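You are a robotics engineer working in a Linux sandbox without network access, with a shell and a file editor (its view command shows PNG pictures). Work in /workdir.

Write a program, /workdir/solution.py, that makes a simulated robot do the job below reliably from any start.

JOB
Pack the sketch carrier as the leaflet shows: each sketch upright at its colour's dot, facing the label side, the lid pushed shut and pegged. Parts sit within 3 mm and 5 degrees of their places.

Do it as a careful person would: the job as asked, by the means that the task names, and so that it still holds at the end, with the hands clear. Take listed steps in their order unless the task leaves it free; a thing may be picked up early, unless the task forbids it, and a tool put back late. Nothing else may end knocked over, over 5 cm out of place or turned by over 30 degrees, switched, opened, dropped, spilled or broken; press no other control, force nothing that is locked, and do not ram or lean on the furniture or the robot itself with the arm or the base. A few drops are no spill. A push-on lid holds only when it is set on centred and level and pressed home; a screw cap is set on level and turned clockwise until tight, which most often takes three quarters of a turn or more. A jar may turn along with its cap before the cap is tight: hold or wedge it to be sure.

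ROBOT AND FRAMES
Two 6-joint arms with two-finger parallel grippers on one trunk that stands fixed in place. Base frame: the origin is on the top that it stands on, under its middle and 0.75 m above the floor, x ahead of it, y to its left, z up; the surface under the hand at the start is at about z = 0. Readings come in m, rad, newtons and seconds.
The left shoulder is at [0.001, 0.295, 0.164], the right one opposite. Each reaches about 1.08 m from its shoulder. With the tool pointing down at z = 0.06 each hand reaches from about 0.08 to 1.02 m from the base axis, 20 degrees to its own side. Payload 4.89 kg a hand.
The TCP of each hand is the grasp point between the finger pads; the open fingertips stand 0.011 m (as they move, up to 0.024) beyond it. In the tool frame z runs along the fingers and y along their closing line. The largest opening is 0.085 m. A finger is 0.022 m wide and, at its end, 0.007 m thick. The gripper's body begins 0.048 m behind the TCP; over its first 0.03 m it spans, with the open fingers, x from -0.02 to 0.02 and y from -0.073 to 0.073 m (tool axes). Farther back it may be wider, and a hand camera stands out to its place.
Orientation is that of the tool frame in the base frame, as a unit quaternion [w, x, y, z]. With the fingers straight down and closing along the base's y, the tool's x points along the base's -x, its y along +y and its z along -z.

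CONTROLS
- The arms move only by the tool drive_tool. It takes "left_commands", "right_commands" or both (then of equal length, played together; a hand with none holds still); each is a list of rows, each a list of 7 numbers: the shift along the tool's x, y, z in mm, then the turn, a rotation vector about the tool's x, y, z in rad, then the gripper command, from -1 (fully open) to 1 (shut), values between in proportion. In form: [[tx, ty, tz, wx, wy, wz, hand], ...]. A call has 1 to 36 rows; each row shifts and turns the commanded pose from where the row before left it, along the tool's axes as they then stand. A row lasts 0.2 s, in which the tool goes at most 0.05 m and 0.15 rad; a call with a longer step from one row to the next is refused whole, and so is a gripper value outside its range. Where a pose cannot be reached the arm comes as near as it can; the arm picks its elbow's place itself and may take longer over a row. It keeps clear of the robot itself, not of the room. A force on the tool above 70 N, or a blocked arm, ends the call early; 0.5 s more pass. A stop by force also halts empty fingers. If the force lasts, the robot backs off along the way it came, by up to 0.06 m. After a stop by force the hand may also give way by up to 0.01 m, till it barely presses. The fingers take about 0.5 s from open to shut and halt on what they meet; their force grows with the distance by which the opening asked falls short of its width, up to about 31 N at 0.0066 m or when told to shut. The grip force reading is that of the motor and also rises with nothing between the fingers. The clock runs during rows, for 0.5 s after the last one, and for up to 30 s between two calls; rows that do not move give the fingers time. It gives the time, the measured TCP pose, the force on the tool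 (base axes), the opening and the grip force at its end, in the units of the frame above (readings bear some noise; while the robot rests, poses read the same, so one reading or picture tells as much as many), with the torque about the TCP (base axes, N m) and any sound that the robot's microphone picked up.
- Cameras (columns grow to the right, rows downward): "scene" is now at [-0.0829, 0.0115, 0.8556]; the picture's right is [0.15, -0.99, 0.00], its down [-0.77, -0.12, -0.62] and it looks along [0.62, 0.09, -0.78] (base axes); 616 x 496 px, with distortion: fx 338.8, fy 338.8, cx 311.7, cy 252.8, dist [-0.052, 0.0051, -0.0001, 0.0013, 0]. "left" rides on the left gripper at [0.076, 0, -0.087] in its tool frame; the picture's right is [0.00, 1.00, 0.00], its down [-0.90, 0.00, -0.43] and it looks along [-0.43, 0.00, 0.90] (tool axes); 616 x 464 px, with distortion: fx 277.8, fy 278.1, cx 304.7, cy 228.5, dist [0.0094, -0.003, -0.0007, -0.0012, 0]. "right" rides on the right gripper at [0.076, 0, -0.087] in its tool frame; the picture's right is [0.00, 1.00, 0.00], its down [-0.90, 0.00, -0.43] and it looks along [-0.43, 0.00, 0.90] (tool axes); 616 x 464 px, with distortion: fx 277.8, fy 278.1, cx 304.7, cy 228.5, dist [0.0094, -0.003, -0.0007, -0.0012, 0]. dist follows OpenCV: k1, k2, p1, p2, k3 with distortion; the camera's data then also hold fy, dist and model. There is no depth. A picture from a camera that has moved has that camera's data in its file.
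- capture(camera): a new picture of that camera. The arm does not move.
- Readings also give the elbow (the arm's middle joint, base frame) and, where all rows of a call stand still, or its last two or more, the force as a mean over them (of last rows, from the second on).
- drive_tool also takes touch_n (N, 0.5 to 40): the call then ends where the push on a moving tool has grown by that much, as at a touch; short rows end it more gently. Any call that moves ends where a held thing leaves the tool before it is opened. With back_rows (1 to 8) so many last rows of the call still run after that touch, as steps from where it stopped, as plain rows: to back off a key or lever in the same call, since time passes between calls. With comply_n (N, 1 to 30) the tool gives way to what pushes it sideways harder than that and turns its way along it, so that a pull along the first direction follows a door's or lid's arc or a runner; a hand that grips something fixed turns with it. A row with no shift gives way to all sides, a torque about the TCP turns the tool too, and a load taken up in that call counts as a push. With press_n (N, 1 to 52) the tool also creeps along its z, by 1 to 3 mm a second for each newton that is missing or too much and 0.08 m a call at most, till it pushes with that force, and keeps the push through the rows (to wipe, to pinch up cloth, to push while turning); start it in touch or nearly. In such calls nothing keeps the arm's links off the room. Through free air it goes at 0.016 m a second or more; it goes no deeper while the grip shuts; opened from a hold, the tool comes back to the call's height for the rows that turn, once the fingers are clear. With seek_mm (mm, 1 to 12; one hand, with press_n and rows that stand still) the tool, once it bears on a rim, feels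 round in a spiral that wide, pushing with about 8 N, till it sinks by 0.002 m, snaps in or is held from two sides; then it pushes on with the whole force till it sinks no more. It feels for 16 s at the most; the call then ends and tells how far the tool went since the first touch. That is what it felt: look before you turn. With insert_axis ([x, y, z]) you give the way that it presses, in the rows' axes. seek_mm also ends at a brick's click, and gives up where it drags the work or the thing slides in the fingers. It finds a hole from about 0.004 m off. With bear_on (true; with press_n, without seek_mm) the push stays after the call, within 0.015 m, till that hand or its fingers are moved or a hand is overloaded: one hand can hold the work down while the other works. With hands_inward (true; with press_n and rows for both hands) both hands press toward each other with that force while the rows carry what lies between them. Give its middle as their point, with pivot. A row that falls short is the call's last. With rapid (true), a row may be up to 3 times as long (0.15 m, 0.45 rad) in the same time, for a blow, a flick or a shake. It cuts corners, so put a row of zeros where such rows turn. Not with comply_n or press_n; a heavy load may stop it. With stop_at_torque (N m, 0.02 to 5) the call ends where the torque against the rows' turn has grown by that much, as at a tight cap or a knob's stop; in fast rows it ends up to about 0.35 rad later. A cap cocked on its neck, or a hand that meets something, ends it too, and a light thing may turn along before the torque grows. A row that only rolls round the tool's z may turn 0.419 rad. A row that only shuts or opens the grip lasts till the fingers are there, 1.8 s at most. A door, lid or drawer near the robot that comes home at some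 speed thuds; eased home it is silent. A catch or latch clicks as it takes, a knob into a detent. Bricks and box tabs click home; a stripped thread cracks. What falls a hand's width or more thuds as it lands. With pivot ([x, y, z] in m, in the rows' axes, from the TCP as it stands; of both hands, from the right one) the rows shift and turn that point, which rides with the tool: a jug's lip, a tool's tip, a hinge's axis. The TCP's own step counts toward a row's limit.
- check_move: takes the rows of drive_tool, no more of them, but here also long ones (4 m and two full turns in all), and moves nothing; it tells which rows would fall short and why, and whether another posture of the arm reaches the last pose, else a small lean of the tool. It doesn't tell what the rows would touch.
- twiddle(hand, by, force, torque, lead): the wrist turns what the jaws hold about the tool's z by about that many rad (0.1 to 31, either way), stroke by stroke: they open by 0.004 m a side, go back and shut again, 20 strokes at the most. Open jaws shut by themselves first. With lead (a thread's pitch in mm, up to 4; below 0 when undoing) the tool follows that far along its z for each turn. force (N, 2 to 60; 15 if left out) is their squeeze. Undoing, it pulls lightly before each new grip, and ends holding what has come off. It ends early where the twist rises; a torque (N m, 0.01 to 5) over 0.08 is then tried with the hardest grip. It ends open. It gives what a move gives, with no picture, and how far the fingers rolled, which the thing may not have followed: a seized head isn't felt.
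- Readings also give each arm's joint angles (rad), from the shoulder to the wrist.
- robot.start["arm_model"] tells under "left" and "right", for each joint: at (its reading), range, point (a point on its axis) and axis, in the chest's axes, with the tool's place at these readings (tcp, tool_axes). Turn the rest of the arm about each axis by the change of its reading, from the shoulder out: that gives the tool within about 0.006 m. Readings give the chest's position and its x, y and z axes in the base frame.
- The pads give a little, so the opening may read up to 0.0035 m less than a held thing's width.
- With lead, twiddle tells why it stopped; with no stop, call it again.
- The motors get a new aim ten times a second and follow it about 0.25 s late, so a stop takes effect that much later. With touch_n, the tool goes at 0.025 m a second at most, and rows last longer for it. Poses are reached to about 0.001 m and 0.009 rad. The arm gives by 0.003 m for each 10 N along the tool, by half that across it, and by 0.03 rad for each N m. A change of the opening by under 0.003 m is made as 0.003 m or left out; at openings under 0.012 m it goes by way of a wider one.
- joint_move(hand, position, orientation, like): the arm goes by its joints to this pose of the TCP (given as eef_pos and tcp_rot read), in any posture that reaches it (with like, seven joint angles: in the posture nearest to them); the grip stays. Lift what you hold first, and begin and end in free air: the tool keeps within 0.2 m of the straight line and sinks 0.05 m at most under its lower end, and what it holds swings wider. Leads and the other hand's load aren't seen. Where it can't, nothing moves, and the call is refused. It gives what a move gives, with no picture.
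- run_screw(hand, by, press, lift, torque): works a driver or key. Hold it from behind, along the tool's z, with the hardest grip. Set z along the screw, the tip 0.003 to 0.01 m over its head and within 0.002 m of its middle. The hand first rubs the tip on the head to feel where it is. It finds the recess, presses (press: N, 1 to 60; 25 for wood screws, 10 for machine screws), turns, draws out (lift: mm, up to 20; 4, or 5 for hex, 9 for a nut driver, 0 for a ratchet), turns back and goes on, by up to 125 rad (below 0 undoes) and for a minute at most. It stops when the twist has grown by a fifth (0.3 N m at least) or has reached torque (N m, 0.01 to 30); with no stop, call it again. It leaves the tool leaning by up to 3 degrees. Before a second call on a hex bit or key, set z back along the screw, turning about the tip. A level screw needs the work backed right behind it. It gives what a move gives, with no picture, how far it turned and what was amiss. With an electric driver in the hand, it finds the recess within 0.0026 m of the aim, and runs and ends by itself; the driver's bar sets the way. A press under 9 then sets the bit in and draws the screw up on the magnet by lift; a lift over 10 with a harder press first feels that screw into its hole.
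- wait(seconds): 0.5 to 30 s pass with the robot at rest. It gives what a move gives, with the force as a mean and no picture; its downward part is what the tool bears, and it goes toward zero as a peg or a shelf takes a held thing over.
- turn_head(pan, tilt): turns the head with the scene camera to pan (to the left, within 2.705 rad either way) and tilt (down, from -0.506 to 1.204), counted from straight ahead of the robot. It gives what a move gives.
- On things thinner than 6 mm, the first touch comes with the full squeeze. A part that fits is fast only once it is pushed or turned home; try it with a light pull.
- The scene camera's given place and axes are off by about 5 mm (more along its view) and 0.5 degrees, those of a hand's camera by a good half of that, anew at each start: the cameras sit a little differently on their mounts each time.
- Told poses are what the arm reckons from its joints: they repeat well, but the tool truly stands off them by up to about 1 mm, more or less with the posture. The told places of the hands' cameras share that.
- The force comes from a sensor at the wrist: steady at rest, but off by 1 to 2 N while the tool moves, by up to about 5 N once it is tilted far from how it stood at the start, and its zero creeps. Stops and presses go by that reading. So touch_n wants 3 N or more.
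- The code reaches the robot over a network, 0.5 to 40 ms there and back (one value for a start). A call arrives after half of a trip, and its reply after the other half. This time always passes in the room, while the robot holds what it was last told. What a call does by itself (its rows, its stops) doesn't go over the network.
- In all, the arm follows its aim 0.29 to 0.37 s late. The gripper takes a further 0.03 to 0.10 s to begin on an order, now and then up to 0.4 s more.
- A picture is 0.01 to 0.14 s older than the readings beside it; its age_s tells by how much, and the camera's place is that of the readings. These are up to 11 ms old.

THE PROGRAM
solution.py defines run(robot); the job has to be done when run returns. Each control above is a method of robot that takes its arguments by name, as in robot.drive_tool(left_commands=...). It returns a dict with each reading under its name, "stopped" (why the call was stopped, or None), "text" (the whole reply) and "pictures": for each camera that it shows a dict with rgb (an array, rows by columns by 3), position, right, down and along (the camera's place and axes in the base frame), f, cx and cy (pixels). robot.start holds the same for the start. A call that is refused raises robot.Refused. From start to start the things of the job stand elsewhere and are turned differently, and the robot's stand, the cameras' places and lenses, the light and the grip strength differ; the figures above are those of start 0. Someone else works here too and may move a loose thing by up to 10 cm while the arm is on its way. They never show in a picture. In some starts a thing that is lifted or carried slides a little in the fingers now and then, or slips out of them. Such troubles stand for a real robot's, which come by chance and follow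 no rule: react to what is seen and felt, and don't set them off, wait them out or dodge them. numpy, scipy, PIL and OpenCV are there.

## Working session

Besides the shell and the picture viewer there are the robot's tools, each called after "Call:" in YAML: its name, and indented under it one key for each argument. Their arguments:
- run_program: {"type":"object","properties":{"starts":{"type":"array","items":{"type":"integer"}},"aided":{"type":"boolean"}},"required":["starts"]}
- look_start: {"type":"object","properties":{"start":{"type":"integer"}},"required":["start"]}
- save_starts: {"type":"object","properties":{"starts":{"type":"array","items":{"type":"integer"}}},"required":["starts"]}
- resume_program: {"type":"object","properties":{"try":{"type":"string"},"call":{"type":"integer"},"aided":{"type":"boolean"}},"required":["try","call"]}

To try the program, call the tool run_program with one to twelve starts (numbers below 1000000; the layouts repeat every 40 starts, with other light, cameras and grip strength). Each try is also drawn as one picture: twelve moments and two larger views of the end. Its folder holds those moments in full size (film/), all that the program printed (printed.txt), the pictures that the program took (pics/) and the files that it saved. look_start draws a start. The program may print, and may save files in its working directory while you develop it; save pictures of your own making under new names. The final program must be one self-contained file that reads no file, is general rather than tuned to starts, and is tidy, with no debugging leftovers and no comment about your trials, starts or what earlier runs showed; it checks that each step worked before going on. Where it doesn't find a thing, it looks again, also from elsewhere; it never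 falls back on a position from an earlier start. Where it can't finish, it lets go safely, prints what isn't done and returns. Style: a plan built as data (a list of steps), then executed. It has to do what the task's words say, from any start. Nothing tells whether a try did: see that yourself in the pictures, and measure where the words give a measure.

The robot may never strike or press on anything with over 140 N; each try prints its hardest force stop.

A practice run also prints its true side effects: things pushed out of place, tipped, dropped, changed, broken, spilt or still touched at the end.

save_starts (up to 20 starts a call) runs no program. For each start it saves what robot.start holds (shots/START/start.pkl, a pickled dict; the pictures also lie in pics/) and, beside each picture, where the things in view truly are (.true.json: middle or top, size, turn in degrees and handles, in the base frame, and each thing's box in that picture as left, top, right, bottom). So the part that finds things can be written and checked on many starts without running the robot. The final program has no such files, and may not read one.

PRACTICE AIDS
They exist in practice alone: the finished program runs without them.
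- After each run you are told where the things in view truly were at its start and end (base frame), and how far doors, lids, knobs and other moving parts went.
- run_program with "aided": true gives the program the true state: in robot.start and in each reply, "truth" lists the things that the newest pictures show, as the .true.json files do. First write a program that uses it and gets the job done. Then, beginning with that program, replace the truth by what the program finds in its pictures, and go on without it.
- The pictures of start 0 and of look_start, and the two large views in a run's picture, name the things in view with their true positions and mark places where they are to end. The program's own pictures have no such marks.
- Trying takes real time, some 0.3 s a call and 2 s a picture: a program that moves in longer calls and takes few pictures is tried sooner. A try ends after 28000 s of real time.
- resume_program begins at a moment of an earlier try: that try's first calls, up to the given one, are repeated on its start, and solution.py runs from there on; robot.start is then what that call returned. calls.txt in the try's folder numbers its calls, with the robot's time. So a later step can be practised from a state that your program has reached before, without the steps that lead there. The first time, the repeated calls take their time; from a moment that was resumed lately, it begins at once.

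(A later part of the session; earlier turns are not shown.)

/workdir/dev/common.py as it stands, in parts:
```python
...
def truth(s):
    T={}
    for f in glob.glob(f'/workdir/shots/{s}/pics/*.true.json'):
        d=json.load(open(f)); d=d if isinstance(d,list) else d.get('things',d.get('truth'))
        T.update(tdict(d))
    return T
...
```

```bash
cd /workdir; cat src/j_sketches.py src/m_plan.py
```

```text
# ---------------------------------------------------------------- packing a sketch

SKETCH_GRIP = Pose([0, 0, SKETCH_HEIGHT / 2 + 0.005], pointing(-90))


def slot_of(name):
    """Where a sketch is to end, in the carrier's frame."""
    return Pose([COLOURS[name].slot, SLOT_Y, SEAT_Z + SKETCH_HEIGHT / 2])


def sketch_spots(job, name):
    """Rough places where a sketch may be, from ever more pictures."""
    def pictures():
        yield job.scene()
        job.left.park()
        job.right.park()
        yield job.scene()
        yield from job.overviews()

    for view in pictures():
        spots = [spot for spot in spot_sketch(view, name) if np.linalg.norm(spot - job.carrier.origin) < 0.55]
        yield from spots[:2]


def sketch_seen_from(hand, name, near, side):
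    """The sketch's pose and how much detail its face has, seen from the robot's side (-1) or the far side (1)."""
    for aside in (0.09, 0.14, 0.09):
        pose = Pose(near + [side * aside, -0.03, 0], pointing(-90)).at_height(0.21)
        if not hand.reaches(pose):
            continue
        view = hand.look_from(pose, opening=0.015)
        sketch = find_sketch(view, name, near)
        if sketch is not None:
            off, near = np.linalg.norm((sketch.origin - near)[:2]), sketch.origin
            if off < 0.03:
                return sketch, face_detail(view, sketch)
    return None, 0.0


def locate_sketch(job, name):
    """The hand that is to take the sketch, and the sketch's pose."""
    for spot in sketch_spots(job, name):
        hand = job.use(job.hand_for(spot))
        sketch, detail = sketch_seen_from(hand, name, spot, -1)
        if sketch is not None:
            painted = detail > PLAIN and detail > sketch_seen_from(hand, name, sketch.origin, 1)[1]
            return hand, sketch if painted else sketch * flat_pose(0, 0, 180)
    raise Trouble("it doesn't show")


def take_sketch(job, name):
    hand, sketch = locate_sketch(job, name)
    if sketch.axes[2, 2] < 0.9:
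        raise Trouble("it has fallen over")
    grasp = sketch * SKETCH_GRIP
    if abs(sketch.axes[2, 0]) < 0.07:
        pinch = grasp.point([0, 0, 0.015])
        grasp = Pose(pinch, about("z", sketch.yaw) @ about("x", np.degrees(np.arcsin(sketch.axes[2, 1])))) * Pose(0.015 * UP, SKETCH_GRIP.axes)
    hand.travel(grasp.nudged([0, 0, -0.06, 0, 0, 0]), opening=0.04)
    hand.take(grasp, SKETCH_THICKNESS)
    hand.lift()
    return hand


def lower_into_slot(hand, seat):
    """Takes the held sketch past the high wall, then the rail, then the ribs; tells whether it got down.

    seat is the hand's pose with the sketch home.
    """
    def bottom_at(z, toward_rail=0.0):
        return seat.shifted(seat.axes[:, 0] * toward_rail).raised(z - SEAT_Z)

    hand.move(bottom_at(RIM_Z + 0.012, 0.003), step=0.015)
    if hand.move(bottom_at(RAIL_Z + 0.005, 0.003), step=0.003, touch=4):
        return False
    hand.move(bottom_at(RAIL_Z + 0.005), step=0.002, still=1)
    if hand.move(bottom_at(0.096), step=0.002, touch=4):
        return False
    if not hand.move(bottom_at(SEAT_Z + 0.008), step=0.005, touch=7):
        hand.move(bottom_at(SEAT_Z - 0.004), step=0.002, touch=4)
    return hand.pose.origin[2] < seat.origin[2] + 0.014


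def insert_sketch(job, hand, name):
    hover = slot_of(name).shifted([0, -0.010, 0.128]) * SKETCH_GRIP
    for across, along in [(0, 0), (0, 0.001), (0, -0.001), (0.001, 0), (-0.001, 0), (0, 0.002), (0, -0.002)]:
        view = job.watch_carrier(hand, hover)
        hand.check_grip()
        grip = held_sketch(view, hand.pose * SKETCH_GRIP.inverse()).inverse() * hand.pose
        if lower_into_slot(hand, job.carrier * slot_of(name).shifted([across, along, 0]) * grip):
            return hand.release(0.007, 0.04, -0.0012 * job.carrier.axes[:, 0])
        hand.move(hand.aim.at_height(Hand.TRAVEL_Z), step=0.015)
    raise Trouble("it doesn't go into its slot")


def sketch_is_packed(job, hand, name):
    view = job.watch_carrier(hand, Pose([COLOURS[name].slot, 0, 0.21], pointing(-90)))
    return edge_shows(view, job.carrier * slot_of(name))


def pack_sketch(job, name):
    if not job.first_go(name) and sketch_is_packed(job, job.use(job.left), name):
        return
    hand = take_sketch(job, name)
    insert_sketch(job, hand, name)
    hand.move(hand.aim.raised(0.02), opening=0.06)
    if not sketch_is_packed(job, hand, name):
        raise Trouble("it isn't in its slot")


# ---------------------------------------------------------------- the plan

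def clear_hands(job):
    for hand in sorted((job.left, job.right), key=lambda hand: hand.picked_at is not None):
        hand.clear()


Step = namedtuple("Step", "what action arguments")
PLAN = [
    Step("find the carrier", find_carrier, ()),
    *(Step(f"calibrate the {side} camera", calibrate, (side,)) for side in ("left", "right")),
    *(Step(f"pack the {name} sketch", pack_sketch, (name,)) for name in COLOURS),
    Step("slide the lid shut", shut_lid, ()),
    Step("peg the lid", peg_lid, ()),
    Step("take the hands away", clear_hands, ()),
]
GOES = 4


def carry_out(job, step):
    """Tries a step till it works; after a go that didn't, the hands are emptied and taken away."""
    for _ in range(GOES):
        try:
            step.action(job, *step.arguments)
            return True
        except (Trouble, job.robot.Refused) as trouble:
            print(f"{step.what}: {trouble}")
        with contextlib.suppress(Trouble, job.robot.Refused):
            clear_hands(job)
    return False


def run(robot):
    job = Job(robot)
    for number, step in enumerate(PLAN):
        if not carry_out(job, step):
            print("Not done: " + "; ".join(left.what for left in PLAN[number:]))
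            return
    print("The carrier is packed, shut and pegged.")
```

```bash
cd /workdir; cat src/l_lidpeg.py src/f_peg.py
```

```text
# ---------------------------------------------------------------- shutting the lid

LID_GRIP_HEIGHT = 0.005
MOUTH_Y = 0.0715
BACKSTOP = Pose([0, -0.094, 0.085], pointing(-90, 45))


def lid_grips():
    return [Pose(UP * LID_GRIP_HEIGHT, pointing(yaw)) for yaw in (0, 180)]


def lid_at(front, lift=0.0):
    """The lid in line with its groove and its front edge at that y, in the carrier's frame."""
    return Pose([0, front - LID_FRONT, LID_SHUT.origin[2] + lift])


def lid_spots(job):
    for view in itertools.chain([job.overview], job.overviews()):
        lid = find_lid(view, job.on_carrier)
        if lid is not None and not job.on_carrier(lid.origin):
            yield lid


def locate_lid(job, hand):
    """The lid's pose and the grip for it; the hand ends right above that grip."""
    for lid in lid_spots(job):
        job.use(hand)
        for _ in range(4):
            grips = [grip for grip in lid_grips() if hand.reaches((lid * grip).raised(0.12), lid * grip, job.carrier * lid_at(DOT_Y, 0.1) * grip)]
            if not grips:
                break
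            before, lid = lid, find_lid(hand.look_from((lid * grips[0]).raised(0.12), opening=0.04), job.on_carrier)
            if lid is None:
                break
            if np.linalg.norm(lid.origin - before.origin) < 0.008 and abs(wrapped(lid.yaw - before.yaw)) < 10:
                return lid, grips[0]
    raise Trouble("it doesn't show")


def brace_carrier(job, hand):
    """Sets open fingers behind the carrier, which would slide away from a push."""
    hand.travel(job.carrier * BACKSTOP.shifted([0, -0.02, 0]), opening=0.085)
    hand.move(job.carrier * BACKSTOP, step=0.003, touch=4)


def unbrace_carrier(job, hand):
    hand.move(job.carrier * BACKSTOP.shifted([0, -0.03, 0.01]), step=0.015)
    hand.park()


def enter_groove(job, hand, grip):
    """Feels for the rail with the lid's front edge and slides it a little way in; gives the height found, or None."""
    def tool_at(front, lift):
        return job.carrier * lid_at(front, lift) * grip

    hand.move(tool_at(MOUTH_Y, 0.016), step=0.02)
    if not hand.move(tool_at(MOUTH_Y, -0.006), step=0.0015, touch=3):
        return None
    found = hand.pose.origin[2] - tool_at(MOUTH_Y, 0).origin[2]
    for lift in found + np.array([0.0, 0.0007, -0.0007, 0.0014]):
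        hand.move(tool_at(MOUTH_Y, lift), step=0.003, still=1)
        if not hand.move(tool_at(0.04, lift), step=0.003, touch=8):
            return lift
    return None


def lid_in_groove(job, hand):
    """The lid's pose in the carrier's frame, or None if it is not in its groove."""
    for yaw in (0, 20):
        view = job.watch_carrier(hand, Pose([0, 0.04, 0.23], pointing(yaw)), opening=0.04)
        lid = find_lid_in_groove(view, job.carrier)
        if lid is not None:
            return job.carrier.inverse() * lid
    return None


def in_line(lid):
    return lid is not None and abs(lid.origin[0]) < 0.0016


def is_shut(lid):
    return in_line(lid) and lid.origin[1] - LID_SHUT.origin[1] < 0.002


def take_lid(job, hand):
    lid, grip = locate_lid(job, hand)
    hand.take(lid * grip, 2 * HANDLE_HALF[1])
    hand.lift()
    return grip


def draw_lid_out(job, hand, lid):
    """Takes a lid that lies askew on the carrier and draws it back off the rail."""
    grip = lid_grips()[0]
    hand.take(job.carrier * lid * grip, 2 * HANDLE_HALF[1])
    hand.move(hand.aim.shifted(job.carrier.axes[:, 1] * (lid_at(0.095).origin[1] - lid.origin[1])), step=0.008)
    hand.picked_at = hand.aim.shifted(job.carrier.axes[:, 1] * 0.01).at_height(BOARD_Z + HANDLE_HEIGHT + LID_GRIP_HEIGHT)
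    return grip


def slide_lid_in(job, hand, helper, grip):
    """Slides the held lid into its groove, almost to the end."""
    hover = lid_at(0.095, 0.035) * grip
    hand.travel(job.carrier * hover)
    brace_carrier(job, helper)
    for across in (0, 0.0012, -0.0012):
        view = job.watch_carrier(hand, hover)
        hand.check_grip()
        held = Pose([across, 0, 0]) * held_lid(view, hand.pose * grip.inverse()).inverse() * hand.pose
        lift = enter_groove(job, hand, held)
        if lift is not None:
            hand.picked_at = None
            hand.move(job.carrier * LID_SHUT.shifted([0, 0.008, lift]) * held, step=0.005, touch=14)
            return hand.move(opening=0.04, still=3)
        hand.move(job.carrier * lid_at(0.095, 0.02) * grip, step=0.005)
    raise Trouble("it doesn't go into its groove")


def push_lid_home(job, hand):
    """Pushes the handle with one of the open fingers that stand round it, till the lid stops."""
    toward_rail = job.carrier.axes[:, 1]
    travel = (hand.aim.origin - (job.carrier * LID_SHUT).origin) @ toward_rail + 0.011
    if not hand.move(hand.aim.shifted(-toward_rail * (travel - 0.003)), step=0.005, touch=14):
        hand.move(hand.aim.shifted(-toward_rail * 0.015), step=0.002, touch=12)
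    hand.move(hand.aim.shifted(toward_rail * 0.006), hand.aim.shifted(toward_rail * 0.006).raised(0.03), step=0.01)


def shut_lid(job):
    hand, helper = job.left, job.right
    lid = None if job.first_go("lid") else lid_in_groove(job, job.use(hand))
    if is_shut(lid):
        return
    if in_line(lid):
        brace_carrier(job, helper)
        hand.reach_for(job.carrier * lid * lid_grips()[0])
    else:
        slide_lid_in(job, hand, helper, take_lid(job, hand) if lid is None else draw_lid_out(job, hand, lid))
    push_lid_home(job, hand)
    unbrace_carrier(job, helper)
    if not is_shut(lid_in_groove(job, hand)):
        raise Trouble("it isn't shut")


# ---------------------------------------------------------------- pegging the lid

PEG_DEPTH = 0.0175
GRIPPER_SHAPE = np.array([[x, y, z] for low, high, half_width, z in [
    (-0.011, 0.011, 0.024, 0.022), (-0.016, 0.016, 0.04, -0.01), (-0.02, 0.02, 0.06, -0.035), (-0.02, 0.02, 0.07, -0.05),
    (-0.04, 0.04, 0.07, -0.08), (-0.055, 0.095, 0.03, -0.08), (-0.055, 0.095, 0.04, -0.115), (-0.055, 0.055, 0.05, -0.16)]
    for x in np.linspace(low, high, 5) for y in np.linspace(-half_width, half_width, 5)])


def clearance(job, tool):
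    """How far the gripper would be from the carrier."""
    points = job.carrier.inverse().point(tool.point(GRIPPER_SHAPE))
    return np.c_[np.abs(points[:, :2]) - CARRIER_HALF, points[:, 2] - RIM_Z - 0.004].max(1).min()


def peg_views(job, hand):
    """Pictures of ever more of the space round the carrier."""
    for x, y, yaw, distance in [(0.13, -0.09, 90, 0.33), (0.13, -0.05, -90, 0.33), (0.13, 0.12, -90, 0.36),
                                (-0.1, -0.1, 0, 0.4), (-0.1, 0.15, -45, 0.4), (0.1, -0.25, 90, 0.36)]:
        point = job.carrier.origin + [x, y, BOARD_Z]
        pose = hand.vantage(point, yaw, distance)
        if hand.reaches(pose):
            yield hand.look_from(pose, opening=0.03), point


def peg_grasps(job, hand, peg):
    """Grasps on a standing peg, the best first."""
    grasps = []
    for tilt, yaw in itertools.product((0, 12, -12, 24), range(-135, 181, 45)):
        grasp = Pose(peg.origin, pointing(job.carrier.yaw + yaw, tilt)).nudged([0, 0, -PEG_DEPTH, 0, 0, 0])
        grasps.append((min(clearance(job, grasp), 0.012) - 0.0002 * abs(tilt) - 0.000005 * abs(wrapped(yaw - 90)), grasp))
    for _, grasp in sorted(grasps, key=lambda entry: -entry[0]):
        if clearance(job, grasp) > 0.002 and hand.reaches(grasp.raised(0.1), grasp):
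            yield grasp


def sight_peg(job, hand, peg, floor):
    """The peg's pose and the height that it rests on, from two close looks across each other; or None."""
    sightings = []
    for yaw in job.carrier.yaw + np.array([90, 0, 165, -90, 135, 45, -45]):
        pose = hand.vantage(peg.origin, yaw, 0.26)
        line = np.linspace(peg.origin, (pose * hand.camera).origin, 20)
        blocked = any(job.on_carrier(point) and point[2] < RIM_Z + 0.02 for point in line)
        if blocked or any(not 70 < abs(wrapped(yaw - earlier)) < 140 for earlier, _, _ in sightings) or not hand.reaches(pose):
            continue
        view = hand.look_from(pose, opening=0.03)
        seen = find_peg(view, peg.origin, 0.14, floor, job.on_carrier)
        if seen is None:
            continue
        peg = seen
        for _, eye, earlier in sightings:
            place, apart = crossing(eye, earlier.origin, view.pose.origin, peg.origin)
            if apart < 0.002 and abs(place[2] - peg.origin[2]) < 0.025:
                return Pose(place, peg.axes), floor + place[2] - peg.origin[2]
        sightings = [(yaw, view.pose.origin, peg)]
    return None, floor


def locate_peg(job, hand):
    """The peg's pose and a grasp on it; the hand ends above that grasp."""
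    for view, point in peg_views(job, hand):
        peg, floor = find_peg(view, point, 0.18, BOARD_Z, job.on_carrier), BOARD_Z
        for _ in range(3):
            peg, floor = (None, floor) if peg is None else sight_peg(job, hand, peg, floor)
            grasp = None if peg is None else next(peg_grasps(job, hand, peg), None)
            if grasp is None:
                break
            seen = find_peg(hand.look_from(grasp.raised(0.1), opening=0.03), peg.origin, 0.14, floor, job.on_carrier)
            if seen is None or np.linalg.norm(seen.origin - peg.origin) < 0.003:
                return peg, grasp
            peg = seen
    raise Trouble("it doesn't show")


def insert_peg(job, hand, held):
    """Lowers the peg till it goes into the hole."""
    home = PEG_HOME * flat_pose(0, 0, 90 - heading(-held.inverse().axes[:, 0])) * held.inverse()
    job.watch_carrier(hand, Pose([0, 0.075, 0.215], pointing(90)))
    tries = [radius * np.array([np.sin(angle), -np.cos(angle), 0]) for radius, count in [(0, 1), (0.0017, 6), (0.0033, 10)]
             for angle in np.linspace(0, 2 * np.pi, count, endpoint=False)]
    for offset in tries:
        hand.check_grip()
        goal = job.carrier * home.shifted(offset)
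        hand.move(goal.raised(0.03), step=0.015, still=1)
        hand.move(goal.raised(-0.003), step=0.002, touch=9)
        if hand.pose.origin[2] < goal.origin[2] + 0.0125:
            return hand.release(0.03, 0.03)
        hand.move(goal.raised(0.03), step=0.01)
    raise Trouble("it doesn't go into its hole")


def peg_is_home(job, hand):
    view = job.watch_carrier(hand, Pose([0, 0.06, 0.21], pointing(90)))
    home = (job.carrier * PEG_HOME).origin
    peg = find_peg(view, home, 0.02, home[2] - PEG_STANDING_HEIGHT)
    return peg is not None and np.linalg.norm(peg.origin - home) < 0.002


def peg_lid(job):
    hand = job.use(job.right)
    if not job.first_go("peg") and peg_is_home(job, hand):
        return
    peg, grasp = locate_peg(job, hand)
    hand.take(grasp, 2 * PEG_RADIUS)
    hand.lift()
    insert_peg(job, hand, grasp.inverse() * peg)
    if not peg_is_home(job, hand):
        raise Trouble("it isn't in its hole")


# ---------------------------------------------------------------- finding the peg
# The peg's frame has its origin in the middle of the head, and z away from the pin.

PEG_RADIUS, PEG_STANDING_HEIGHT = 0.008, 0.024
PEG_HOME = Pose([0, HOLE_Y, 0.121])
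PEG_SURFACE = np.array([[radius * np.cos(angle), radius * np.sin(angle), z]
                        for radius, z in [(0.0061, 0.008), (0.008, 0.0053), (0.008, -0.006), (0.0022, -0.023)]
                        for angle in np.linspace(0, 2 * np.pi, 32, endpoint=False)])
COMPASS = np.array([[np.cos(angle), np.sin(angle)] for angle in np.linspace(0, 2 * np.pi, 24, endpoint=False)]).T


def above_ground(values):
    """How far each cell of a patch lies above the level of those round it."""
    ground = cv2.medianBlur(np.clip(values * 100 + 50, 0, 255).astype(np.uint8), 81)
    return values - (ground / 100 - 0.5)


def brass_outlines(view, middle, reach):
    """The outlines, in pixels, of the peg-sized patches of brass within reach of a point."""
    step = 0.0005
    image, points = view.patch(Pose(middle), reach + 0.02, reach + 0.02, step)
    red, green, blue = cv2.split(logged(cv2.GaussianBlur(image, (0, 0), 1)))
    brassy = above_ground(2 * green - blue - red) * (red > green - 0.05)
    near_brass = cv2.dilate((brassy > 0.3).astype(np.uint8), ring(0, 15).astype(bool).astype(np.uint8), iterations=2) > 0
    glare = (above_ground(green - 4) > 0.12) & (green > np.log(222))
    for outline, _ in blobs(((brassy > 0.17) | glare) & near_brass, 300, 7):
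        size = np.array(cv2.minAreaRect(outline)[1]) * step
        if 0.012 < size.min() < 0.024 and size.max() < 0.045:
            yield view.project(points[tuple(outline.astype(int).T[::-1])])


def fit_peg(view, outline, guess, freedom):
    """The pose near a guess in which the peg fills the outline, and by how far it misses it."""
    scale = 1000 * np.linalg.norm(guess.origin - view.pose.origin) / view.focal[0]

    def misses(values):
        model = view.project(guess.nudged(values[:6] * freedom).point(PEG_SURFACE))
        return np.r_[((model @ COMPASS).max(0) - (outline @ COMPASS).max(0)) * scale + values[6], 0.1 * values[:6], 2 * values[6]]

    fit = least_squares(misses, np.zeros(7), loss="soft_l1", f_scale=0.5, max_nfev=25)
    return np.sqrt(np.mean(fit.fun ** 2)) / 1000, guess.nudged(fit.x[:6] * freedom)


def find_peg(view, near, reach, floor, barred=lambda point: False):
    """The pose of the peg, standing or lying at about the height floor; or None."""
    fits = []
    for outline in brass_outlines(view, [near[0], near[1], floor + 0.02], reach):
        points = view.onto(outline, floor + 0.015)
        middle = Pose((points.min(0) + points.max(0)) / 2)
        if barred(view.onto(outline.mean(0), RAIL_Z)[0]):
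            continue
        fits.append(fit_peg(view, outline, middle.at_height(floor + PEG_STANDING_HEIGHT), np.array([0.01, 0.01, 0, 0, 0, 0])))
        along = np.linalg.svd(points - middle.origin, full_matrices=False)[2][0]
        for axis in (along, -along):
            lying = Pose(middle.origin, np.c_[UP, np.cross(axis, UP), axis]).at_height(floor + PEG_RADIUS)
            miss, pose = fit_peg(view, outline, lying, np.array([0, 0.01, 0.01, 0.3, 0, 0]))
            fits.append((miss + 0.0004, pose))
    miss, pose = min(fits, key=lambda fit: fit[0], default=(np.inf, None))
    return pose if miss < 0.0006 + 0.002 * (view.pose.origin[2] - floor) else None


def crossing(first_eye, first_point, second_eye, second_point):
    """The point where two lines of sight come nearest each other, and how near that is."""
    first, second = unit(first_point - first_eye), unit(second_point - second_eye)
    reaches = np.linalg.lstsq(np.c_[first, -second], second_eye - first_eye, rcond=None)[0]
    a, b = first_eye + reaches[0] * first, second_eye + reaches[1] * second
    return (a + b) / 2, np.linalg.norm(a - b)
```

```bash
cd /workdir; cat src/e_lid.py; cat dev/ed.py dev/common.py dev/show.py; cat dev/exp_drops2.py; cat dev/t_fall4.py dev/fallset.py; ls runs | tail -60; nproc
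```

```text
# ---------------------------------------------------------------- finding the lid
# The lid's frame has its origin on top of the handle, x along the handle and y toward the peg hole.

HANDLE_HALF = np.array([0.026, 0.009, 0.0105])
HANDLE_HEIGHT = 0.024
LID_HALF_WIDTH, LID_FRONT, LID_BACK = 0.072, -0.0925, 0.0525
LID_SHUT = Pose([0, 0.0225, RAIL_Z + HANDLE_HEIGHT])


def handle_edges(eye):
    return box_edges(HANDLE_HALF, eye, 0.003, -UP * HANDLE_HALF[2])


def handle_colour(view):
    red, green, blue = cv2.split(logged(view.softened))
    warmth = red - green - 0.45 * (green - blue)
    return (warmth > np.median(warmth[:300]) + 0.11) & (green > blue - 0.05) & (red - green < 0.68)


def fit_handle(view, mask, guess, freedom):
    """The handle's pose near a guess, and how well the picture bears it out (0 to 1)."""
    pose, share = fit_edges(view, guess, handle_edges, freedom, (6, 4, 2.5, 1.5))
    top = view.project(pose.point(np.stack(np.meshgrid(np.linspace(-0.022, 0.022, 12), [-0.005, 0, 0.005], 0), -1)[:, :, 0]))
    return pose, share * view.sample(top, mask.astype(np.float32)).mean()


def plate_tint(view):
    return logged(view.rgb) @ np.float32([-1, 0.6, 0.4])


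def plate_evidence(view, lid):
    """How much greener the picture is inside the clear plate's outline than outside it."""
    tint = plate_tint(view)
    along = np.linspace(-0.06, 0.06, 25)
    sides = [(np.c_[along, np.full(25, y)], [0, np.sign(y)]) for y in (LID_FRONT, LID_BACK)]
    sides += [(np.c_[np.full(8, x), np.linspace(-0.086, -0.058, 8)], [np.sign(x), 0]) for x in (-LID_HALF_WIDTH, LID_HALF_WIDTH)]
    steps = []
    for points, outward in sides:
        places = points[:, None] + np.outer([-0.008, -0.006, -0.004, 0.004, 0.006, 0.008], outward)
        pixels = view.project(lid.point(np.dstack([places, np.full(places.shape[:2], -2 * HANDLE_HALF[2])])))
        values = view.sample(pixels, tint)
        steps += list((values[:, :3].mean(1) - values[:, 3:].mean(1)) * view.inside(pixels).all(1))
    return np.mean(np.clip(np.array(steps) / 0.04, -1, 1))


def find_lid(view, barred, floor=BOARD_Z):
    """The pose of the lid, if it shows lying at about the height floor, and not at a barred point."""
    mask = handle_colour(view)
    best, best_score = None, 0.0
    for outline, _ in blobs(mask, 50)[:25]:
        middle, size, angle = cv2.minAreaRect(view.onto(outline, floor + 0.018)[:, :2].astype(np.float32))
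        if not (0.042 < max(size) < 0.080 and 0.013 < min(size) < 0.042) or barred(view.onto(outline.mean(0), RIM_Z)[0]):
            continue
        guess = flat_pose(*middle, angle + 90 * (size[1] > size[0]), floor + HANDLE_HEIGHT)
        pose, share = fit_handle(view, mask, guess, [0.005, 0.005, 0, 0, 0, 0.1])
        ways = sorted(((plate_evidence(view, lid), lid) for lid in (pose, pose * flat_pose(0, 0, 180))), key=lambda way: way[0])
        evidence, lid = ways[1]
        if share > 0.3 and evidence > 0.25 and evidence > ways[0][0] + 0.2 and share + evidence > best_score:
            best, best_score = lid, share + evidence
    return best


def held_lid(view, expected):
    """The pose of the lid between the fingers, set right along its handle by the plate's edge under the camera."""
    side = np.sign(expected.inverse().point(view.pose.origin)[0])
    edge = expected * Pose([side * LID_HALF_WIDTH, -0.02, -2 * HANDLE_HALF[2]])
    tint, points = view.patch(edge, 0.009, 0.05, 0.0002, cv2.GaussianBlur(plate_tint(view), (0, 0), 1))
    steps = np.median(side * (tint[:, :-10] - tint[:, 10:]), 0)
    across = edge.inverse().point(points[0, steps.argmax() + 5])[0]
    return expected * Pose([across, 0, 0]) if steps.max() > 0.02 else expected


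def find_lid_in_groove(view, carrier):
    """The pose of the lid, if it shows anywhere along its groove."""
    mask = handle_colour(view)
    cover, points = view.patch(carrier * LID_SHUT.shifted([0, 0.06, 0]), 0.022, 0.075, 0.001, mask.astype(np.float32))
    bands = np.convolve(cover.mean(1), np.r_[[-0.5] * 4, [1] * 16, [-0.5] * 4] / 16, "same")
    guess = Pose(points[bands.argmax()].mean(0), carrier.axes)
    lid, share = fit_handle(view, mask, guess, [0.002, 0.005, 0, 0, 0, 0.01])
    return lid if share > 0.3 else None
def sub(f,a,b):
    f='/workdir/src/'+f; s=open(f).read(); assert s.count(a)==1,(f,a,s.count(a)); open(f,'w').write(s.replace(a,b))
def between(f,a,b,new):
    f='/workdir/src/'+f; s=open(f).read(); i=s.index(a); j=s.index(b,i) if b else len(s); open(f,'w').write(s[:i]+new+s[j:])
import sys,pickle,time,glob,json,os
exec(''.join(open(f).read() for f in sorted(glob.glob('/workdir/src/[a-g]_*.py'))))
np.set_printoptions(suppress=True,precision=2,linewidth=220)
MOUNTS=pickle.load(open('/workdir/dev/mounts.pkl','rb'))
RUNS=['011_start1','011_start2','011_start3','011_start6','011_start8','011_start10','011_start12','011_start21']
def tdict(l): return {t['name'].replace(' sea sketch','').replace('sketch carrier ','').replace('sketch ','').replace('sliding ','').replace('locking ',''):t for t in l or []}
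def truth(s):
    T={}
    for f in glob.glob(f'/workdir/shots/{s}/pics/*.true.json'):
        d=json.load(open(f)); d=d if isinstance(d,list) else d.get('things',d.get('truth'))
        T.update(tdict(d))
    return T
def shot(s,cam): return View(pickle.load(open(f'/workdir/shots/{s}/start.pkl','rb'))['pictures'][cam])
def pic(r,n,h=None):
    p=pickle.load(open(f'/workdir/runs/{r}/{n}.pkl','rb'))
    v=View(p,MOUNTS[r,h]) if h else View(p); v.p=p
    return v,tdict(p['truth'])
def mont(ims,cols,f='/workdir/dev/m.png',scale=1):
    ims=[np.clip(i,0,255).astype(np.uint8) for i in ims]; ims=[i if i.ndim==3 else np.dstack([i]*3) for i in ims]
    H=max(i.shape[0] for i in ims); W=max(i.shape[1] for i in ims)
    ims=[np.pad(i,((0,H-i.shape[0]),(0,W-i.shape[1]),(0,0))) for i in ims]
    ims+=[np.zeros_like(ims[0])]*(-len(ims)%cols)
    im=np.vstack([np.hstack(ims[i:i+cols]) for i in range(0,len(ims),cols)])
    cv2.imwrite(f,cv2.resize(im,None,fx=scale,fy=scale,interpolation=cv2.INTER_CUBIC if scale>1 else cv2.INTER_AREA)[:,:,::-1])
def rp(run,n):
    p=pickle.load(open(f'/workdir/runs/{run}/p{n:03d}.pkl','rb'))
    v=View(p,p['mount']) if 'mount' in p else View(p); v.p=p
    return v,tdict(p['truth'])
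def logpics(run,pat):
    import re
    return [int(l.split()[1]) for l in open(f'/workdir/runs/{run}/log.txt') if l.startswith('   PIC') and re.search(pat,l.split('TRUTH')[0])]
from common import *
# show.py cols scale run:n,n,n run:n ...
ims=[]
for a in sys.argv[3:]:
    r,ns=a.split(':')
    for n in ns.split(','):
        im=np.clip(rp(r,int(n))[0].rgb,0,255).astype(np.uint8).copy(); cv2.putText(im,f'{r} {n}',(5,18),0,0.6,(255,0,0),2); ims.append(im)
mont(ims,int(sys.argv[1]),scale=float(sys.argv[2]))

def _truth(job, name, cam="scene"):
    for t in job.robot.capture(camera=cam)["truth"]:
        if name in t["name"]: return t
def _carry_and_drop(h, goals, steps, share):
    poses = [h.aim]
    for g, s in zip(goals, steps):
        poses += next(ways(poses[-1], g, s))
    n = max(3, int(round(share * (len(poses) - 1))))
    poses = poses[:n + 3]
    rows = []
    for i, (a, b) in enumerate(zip(poses, poses[1:])):
        r = a.inverse() * b
        rows.append([*(1000 * r.origin), *turn_of(r.axes), 1.0 if i < n else 0.75])
    rows += [[0] * 6 + [0.75]] * 3
    h.reply = h.robot.drive_tool(**{f"{h.side}_commands": np.array(rows, float).tolist()})
    h.aim, h.opening, h.picked_at = h.pose, 0.02, None
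    return n, len(poses)
def _exp(robot):
    job = Job(robot)
    find_carrier(job); calibrate(job, "left"); calibrate(job, "right")
    rng = np.random.default_rng(int(abs(job.left.mount[0]) * 1e9))
    T = {_short(t["name"]): t for t in robot.start["truth"]}
    for name in COLOURS:
        t = T.get(name) or _truth(job, name)
        if t is None: continue
        c = np.array(t["centre"]); h = job.use(job.hand_for(c))
        try:
            for side in (-1, 1):
                _log("FACE", name, side); h.look_from(Pose(c + [side * 0.1, -0.03, 0], pointing(-90)).at_height(0.2), opening=0.015)
            g = Pose(c + [0.001, 0, 0]) * SKETCH_GRIP
            h.travel(g.raised(0.06), opening=0.04); h.take(g, 0.003)
            hover = job.carrier * slot_of(name).shifted([0, -0.010, 0.128]) * SKETCH_GRIP
            share = rng.uniform(0.42, 1.0)
            _log("DROP", name, _carry_and_drop(h, [h.aim.at_height(0.24), hover], [0.025, 0.045], share))
            _log("WIDE", name); h.look_from(Pose([job.carrier.origin[0] + 0.03, job.carrier.origin[1] + (0.12 if h is job.left else -0.18), 0.38], pointing(-90)), opening=0.015)
            c = np.array(_T[name]["centre"])
            if _T[name]["tilt"] > 8:
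                yaw = 90 if c[1] > job.carrier.origin[1] else -90
                _log("CLOSE", name); h.look_from(h.vantage(c, yaw, 0.25, 10), opening=0.015)
        except Trouble as e: _log("TROUBLE", e)
    job.left.park(); job.right.park(); job.scene()
    for v in job.overviews(): pass
    job.right.park()
def run(robot): _exp(_Spy(robot))
from t_fall2 import *
L=[(r,name,d['WIDE'][0],d['CLOSE'][1],FACE[r,name]) for (r,name),d in SET.items() if 'CLOSE' in d]
for r,name,k in [('020_start12','pink',14),('020_start12','orange',18),('020_start20','orange',18),('020_start26','orange',18),('017_start21','orange',38),('017_start22','orange',38),('020_start0','green',17),('020_start0','purple',19),('020_start3','green',17),('020_start5','purple',19),('020_start12','yellow',15),('020_start12','blue',16),('020_start26','blue',16),('020_start20','yellow',15),('020_start20','pink',14)]:
    L.append((r,name,k,rp(r,k)[1][name],FACE['021_start2',name]))
for r,name,k,t,face in L:
    v=rp(r,k)[0]; t0=time.time()
    p,s=find_fallen(v,name,face,v.onto(v.centre-[0,60],0.02)[0],0.3)
    print(r,name,k,f"z{t['centre'][2]*1000:.0f} {s:.2f}",p and err(p,t),p and ('face' if p.axes[:,0]@(v.pose.origin-p.origin)>0 else 'back'),f'{time.time()-t0:.1f}s')
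from common import *
SET={}
for s in (2,6,13,23,27):
    r=f'021_start{s}'; tag=None; T={}
    for l in open(f'/workdir/runs/{r}/log.txt'):
        w=l.split()
        if w[0] in('FACE','WIDE','CLOSE'): tag=(w[1],w[0]+''.join(w[2:]))
        elif w[0]=='PIC':
            T.update(rp(r,int(w[1]))[1])
            if tag: SET.setdefault((r,tag[0]),{})[tag[1]]=(int(w[1]),T.get(tag[0])); tag=None
if __name__=='__main__':
    ims=[]
    for (r,name),d in SET.items():
        if r in('021_start2','021_start13'):
            v=rp(r,d['FACE1'][0])[0]; p=find_sketch(rp(r,d['FACE-1'][0])[0],name,np.array(d['FACE1'][1]['centre']))
            p=p*flat_pose(0,0,180)
            a,dn=np.meshgrid(np.arange(-0.0625,0.0625,0.0006),np.arange(-0.045,0.045,0.0006))
            ims.append(v.sample(v.project(p.point(np.stack([0*a+0.0015,a,-dn],-1)))))
    mont(ims,6,f='/workdir/dev/m2.png')
    mont([rp(r,d['CLOSE'][0])[0].rgb[:340,130:490] for (r,name),d in SET.items() if 'CLOSE' in d],6,scale=0.62)
    print([(r[9:],n,d['CLOSE'][1]['tilt']) for (r,n),d in SET.items() if 'CLOSE' in d])
005_start0
006_start0
007_start0
008_start0
009_start0
010_start0
011_start1
011_start10
011_start12
011_start2
011_start21
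011_start3
011_start6
011_start8
012_start0
012_start3
012_start5
013_start0
014_start0
014_start3
014_start5
014_start8
015_start1
015_start10
015_start11
015_start12
015_start13
015_start14
015_start15
015_start2
015_start4
015_start6
015_start7
015_start9
016_start10
017_start16
017_start17
017_start19
017_start20
017_start21
017_start22
017_start23
017_start24
017_start25
017_start26
017_start27
017_start28
018_start17
019_start17
020_start0
020_start12
020_start20
020_start26
020_start3
020_start5
021_start13
021_start2
021_start23
021_start27
021_start6
2
```

View /workdir/start0/pics/000_scene.png

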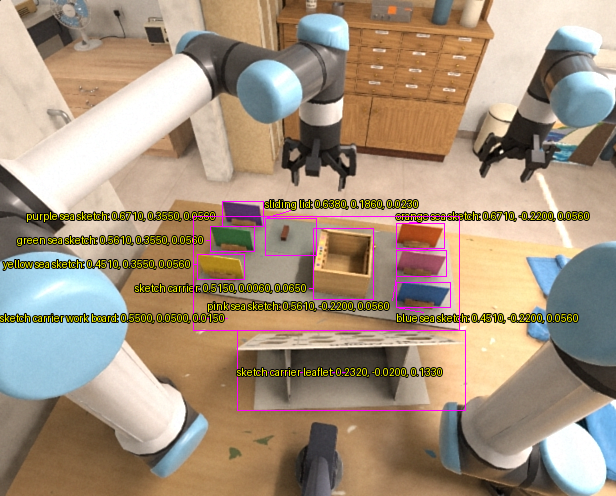

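```bash
cd /workdir/dev; cat t_fall2.py | head -30; cat > t_tmp.py <<'E'
from common import *
for s in sorted(map(int,os.listdir('/workdir/shots')))[:40:3]:
    T=truth(s); c=np.array(T['carrier']['centre'])
    print(s,[ (k,(np.array(T[k]['centre'])-c)*1000,T[k].get('yaw'),T[k].get('size')) for k in T if k in('leaflet','work board')], T['carrier'].get('yaw'), c)
print(T.keys()); print(T['leaflet'])
E
python3 t_tmp.py; python3 show.py 3 0.8 021_start2:15,16,17 021_start13:15,16,17
```

```text
from fallset import *
FACE={}
for (r,name),d in SET.items():
    vb=rp(r,d['FACE-1'][0])[0]; p=find_sketch(vb,name,np.array(d['FACE1'][1]['centre']))
    if p is None: print('no back',r,name); continue
    FACE[r,name]=face_image(rp(r,d['FACE1'][0])[0],p)
    if __name__=='__main__' and r=='021_start2': print(name,'detail %.3f %.3f'%(detail_of(face_image(vb,p)),detail_of(FACE[r,name])))
def err(p,t): return '%s t%.0f/%d'%(np.round((p.origin-t['centre'])*1000),np.degrees(np.arccos(abs(p.axes[2,2]))),min(t['tilt'],180-t['tilt']))
if __name__=='__main__':
  for (r,name),d in SET.items():
    if 'CLOSE' not in d or (r,name) not in FACE: continue
    t=d['CLOSE'][1]; c=np.array(t['centre']); out=f"{r[9:]} {name} z{c[2]*1000:.0f}"
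    for key in ('WIDE','CLOSE'):
        v=rp(r,d[key][0])[0]; t0=time.time()
        mid=v.onto(v.centre-[0,60],0.02)[0] if key=='WIDE' else c
        ms=sorted(sum((face_matches(v,FACE[r,name],[mid[0],mid[1],z],0.3 if key=='WIDE' else 0.08)[:2] for z in (0.02,0.12)),[]),key=lambda m:-m[0])
        fits=[fit_face(v,FACE[r,name],m[1]) for m in ms[:3]]; p,l=max(fits,key=lambda f:f[1])
        q,sh=fit_edges(v,p,sketch_edges,[0.003]*3+[0.05]*3)
        out+=f" | m{ms[0][0]:.2f} l{l:.2f}"+(f" {err(p,t)} > {err(q,t)} s{sh:.2f}" if l>0.5 else '')+f' {time.time()-t0:.1f}s'
    print(out)
0 [('work board', array([ 35.,  44., -50.]), 90.0, [0.76, 0.33, 0.03]), ('leaflet', array([-283.,  -26.,   68.]), 101.0, [0.42, 0.193, 0.265])] 90.0 [0.52 0.01 0.07]
3 [('work board', array([ 35.,  44., -50.]), 90.0, [0.76, 0.33, 0.03]), ('leaflet', array([-270.,  -16.,   68.]), 94.0, [0.42, 0.193, 0.265])] 90.0 [0.52 0.01 0.07]
6 [('work board', array([ 35.,  44., -50.]), 90.0, [0.76, 0.33, 0.03]), ('leaflet', array([-299.,   42.,   68.]), 85.0, [0.42, 0.193, 0.265])] 90.0 [0.52 0.01 0.07]
9 [('work board', array([ 35.,  44., -50.]), 90.0, [0.76, 0.33, 0.03]), ('leaflet', array([-262.,   48.,   68.]), 92.0, [0.42, 0.193, 0.265])] 90.0 [ 0.56 -0.04  0.07]
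12 [('work board', array([ 35.,  44., -50.]), 90.0, [0.76, 0.33, 0.03]), ('leaflet', array([-289.,   67.,   68.]), 82.0, [0.42, 0.193, 0.265])] 90.0 [0.52 0.01 0.07]
15 [('work board', array([ 35.,  44., -50.]), 90.0, [0.76, 0.33, 0.03]), ('leaflet', array([-291.,   24.,   68.]), 81.0, [0.42, 0.193, 0.265])] 90.0 [0.52 0.01 0.07]
19 [('work board', array([ 35.,  44., -50.]), 90.0, [0.76, 0.33, 0.03]), ('leaflet', array([-268.,   -7.,   68.]), 85.0, [0.42, 0.193, 0.265])] 90.0 [0.52 0.01 0.07]
22 [('work board', array([ 35.,  44., -50.]), 90.0, [0.76, 0.33, 0.03]), ('leaflet', array([-288.,   93.,   68.]), 89.0, [0.42, 0.193, 0.265])] 90.0 [0.52 0.01 0.07]
25 [('work board', array([ 35.,  44., -50.]), 90.0, [0.76, 0.33, 0.03]), ('leaflet', array([-297.,    8.,   68.]), 80.0, [0.42, 0.193, 0.265])] 90.0 [0.52 0.01 0.07]
28 [('leaflet', array([-274.,   28.,   68.]), 91.0, [0.42, 0.193, 0.265]), ('work board', array([ 35.,  44., -50.]), 90.0, [0.76, 0.33, 0.03])] 90.0 [0.56 0.01 0.07]
31 [('work board', array([ 35.,  44., -50.]), 90.0, [0.76, 0.33, 0.03]), ('leaflet', array([-300.,   23.,   68.]), 103.0, [0.42, 0.193, 0.265])] 90.0 [ 0.52 -0.04  0.07]
34 [('work board', array([ 35.,  44., -50.]), 90.0, [0.76, 0.33, 0.03]), ('leaflet', array([-271.,  -23.,   68.]), 97.0, [0.42, 0.193, 0.265])] 90.0 [ 0.56 -0.09  0.07]
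37 [('work board', array([ 35.,  44., -50.]), 90.0, [0.76, 0.33, 0.03]), ('leaflet', array([-290.,   23.,   68.]), 99.0, [0.42, 0.193, 0.265])] 90.0 [ 0.52 -0.04  0.07]
dict_keys(['pink', 'yellow', 'blue', 'green', 'orange', 'purple', 'lid', 'peg', 'carrier', 'work board', 'leaflet'])
{'name': 'sketch carrier leaflet', 'centre': [0.225, -0.021, 0.133], 'size': [0.42, 0.193, 0.265], 'yaw': 99.0, 'tilt': 0, 'foot_top_z': [0.0, 0.265], 'box': [62, -11, 432, 60]}
```

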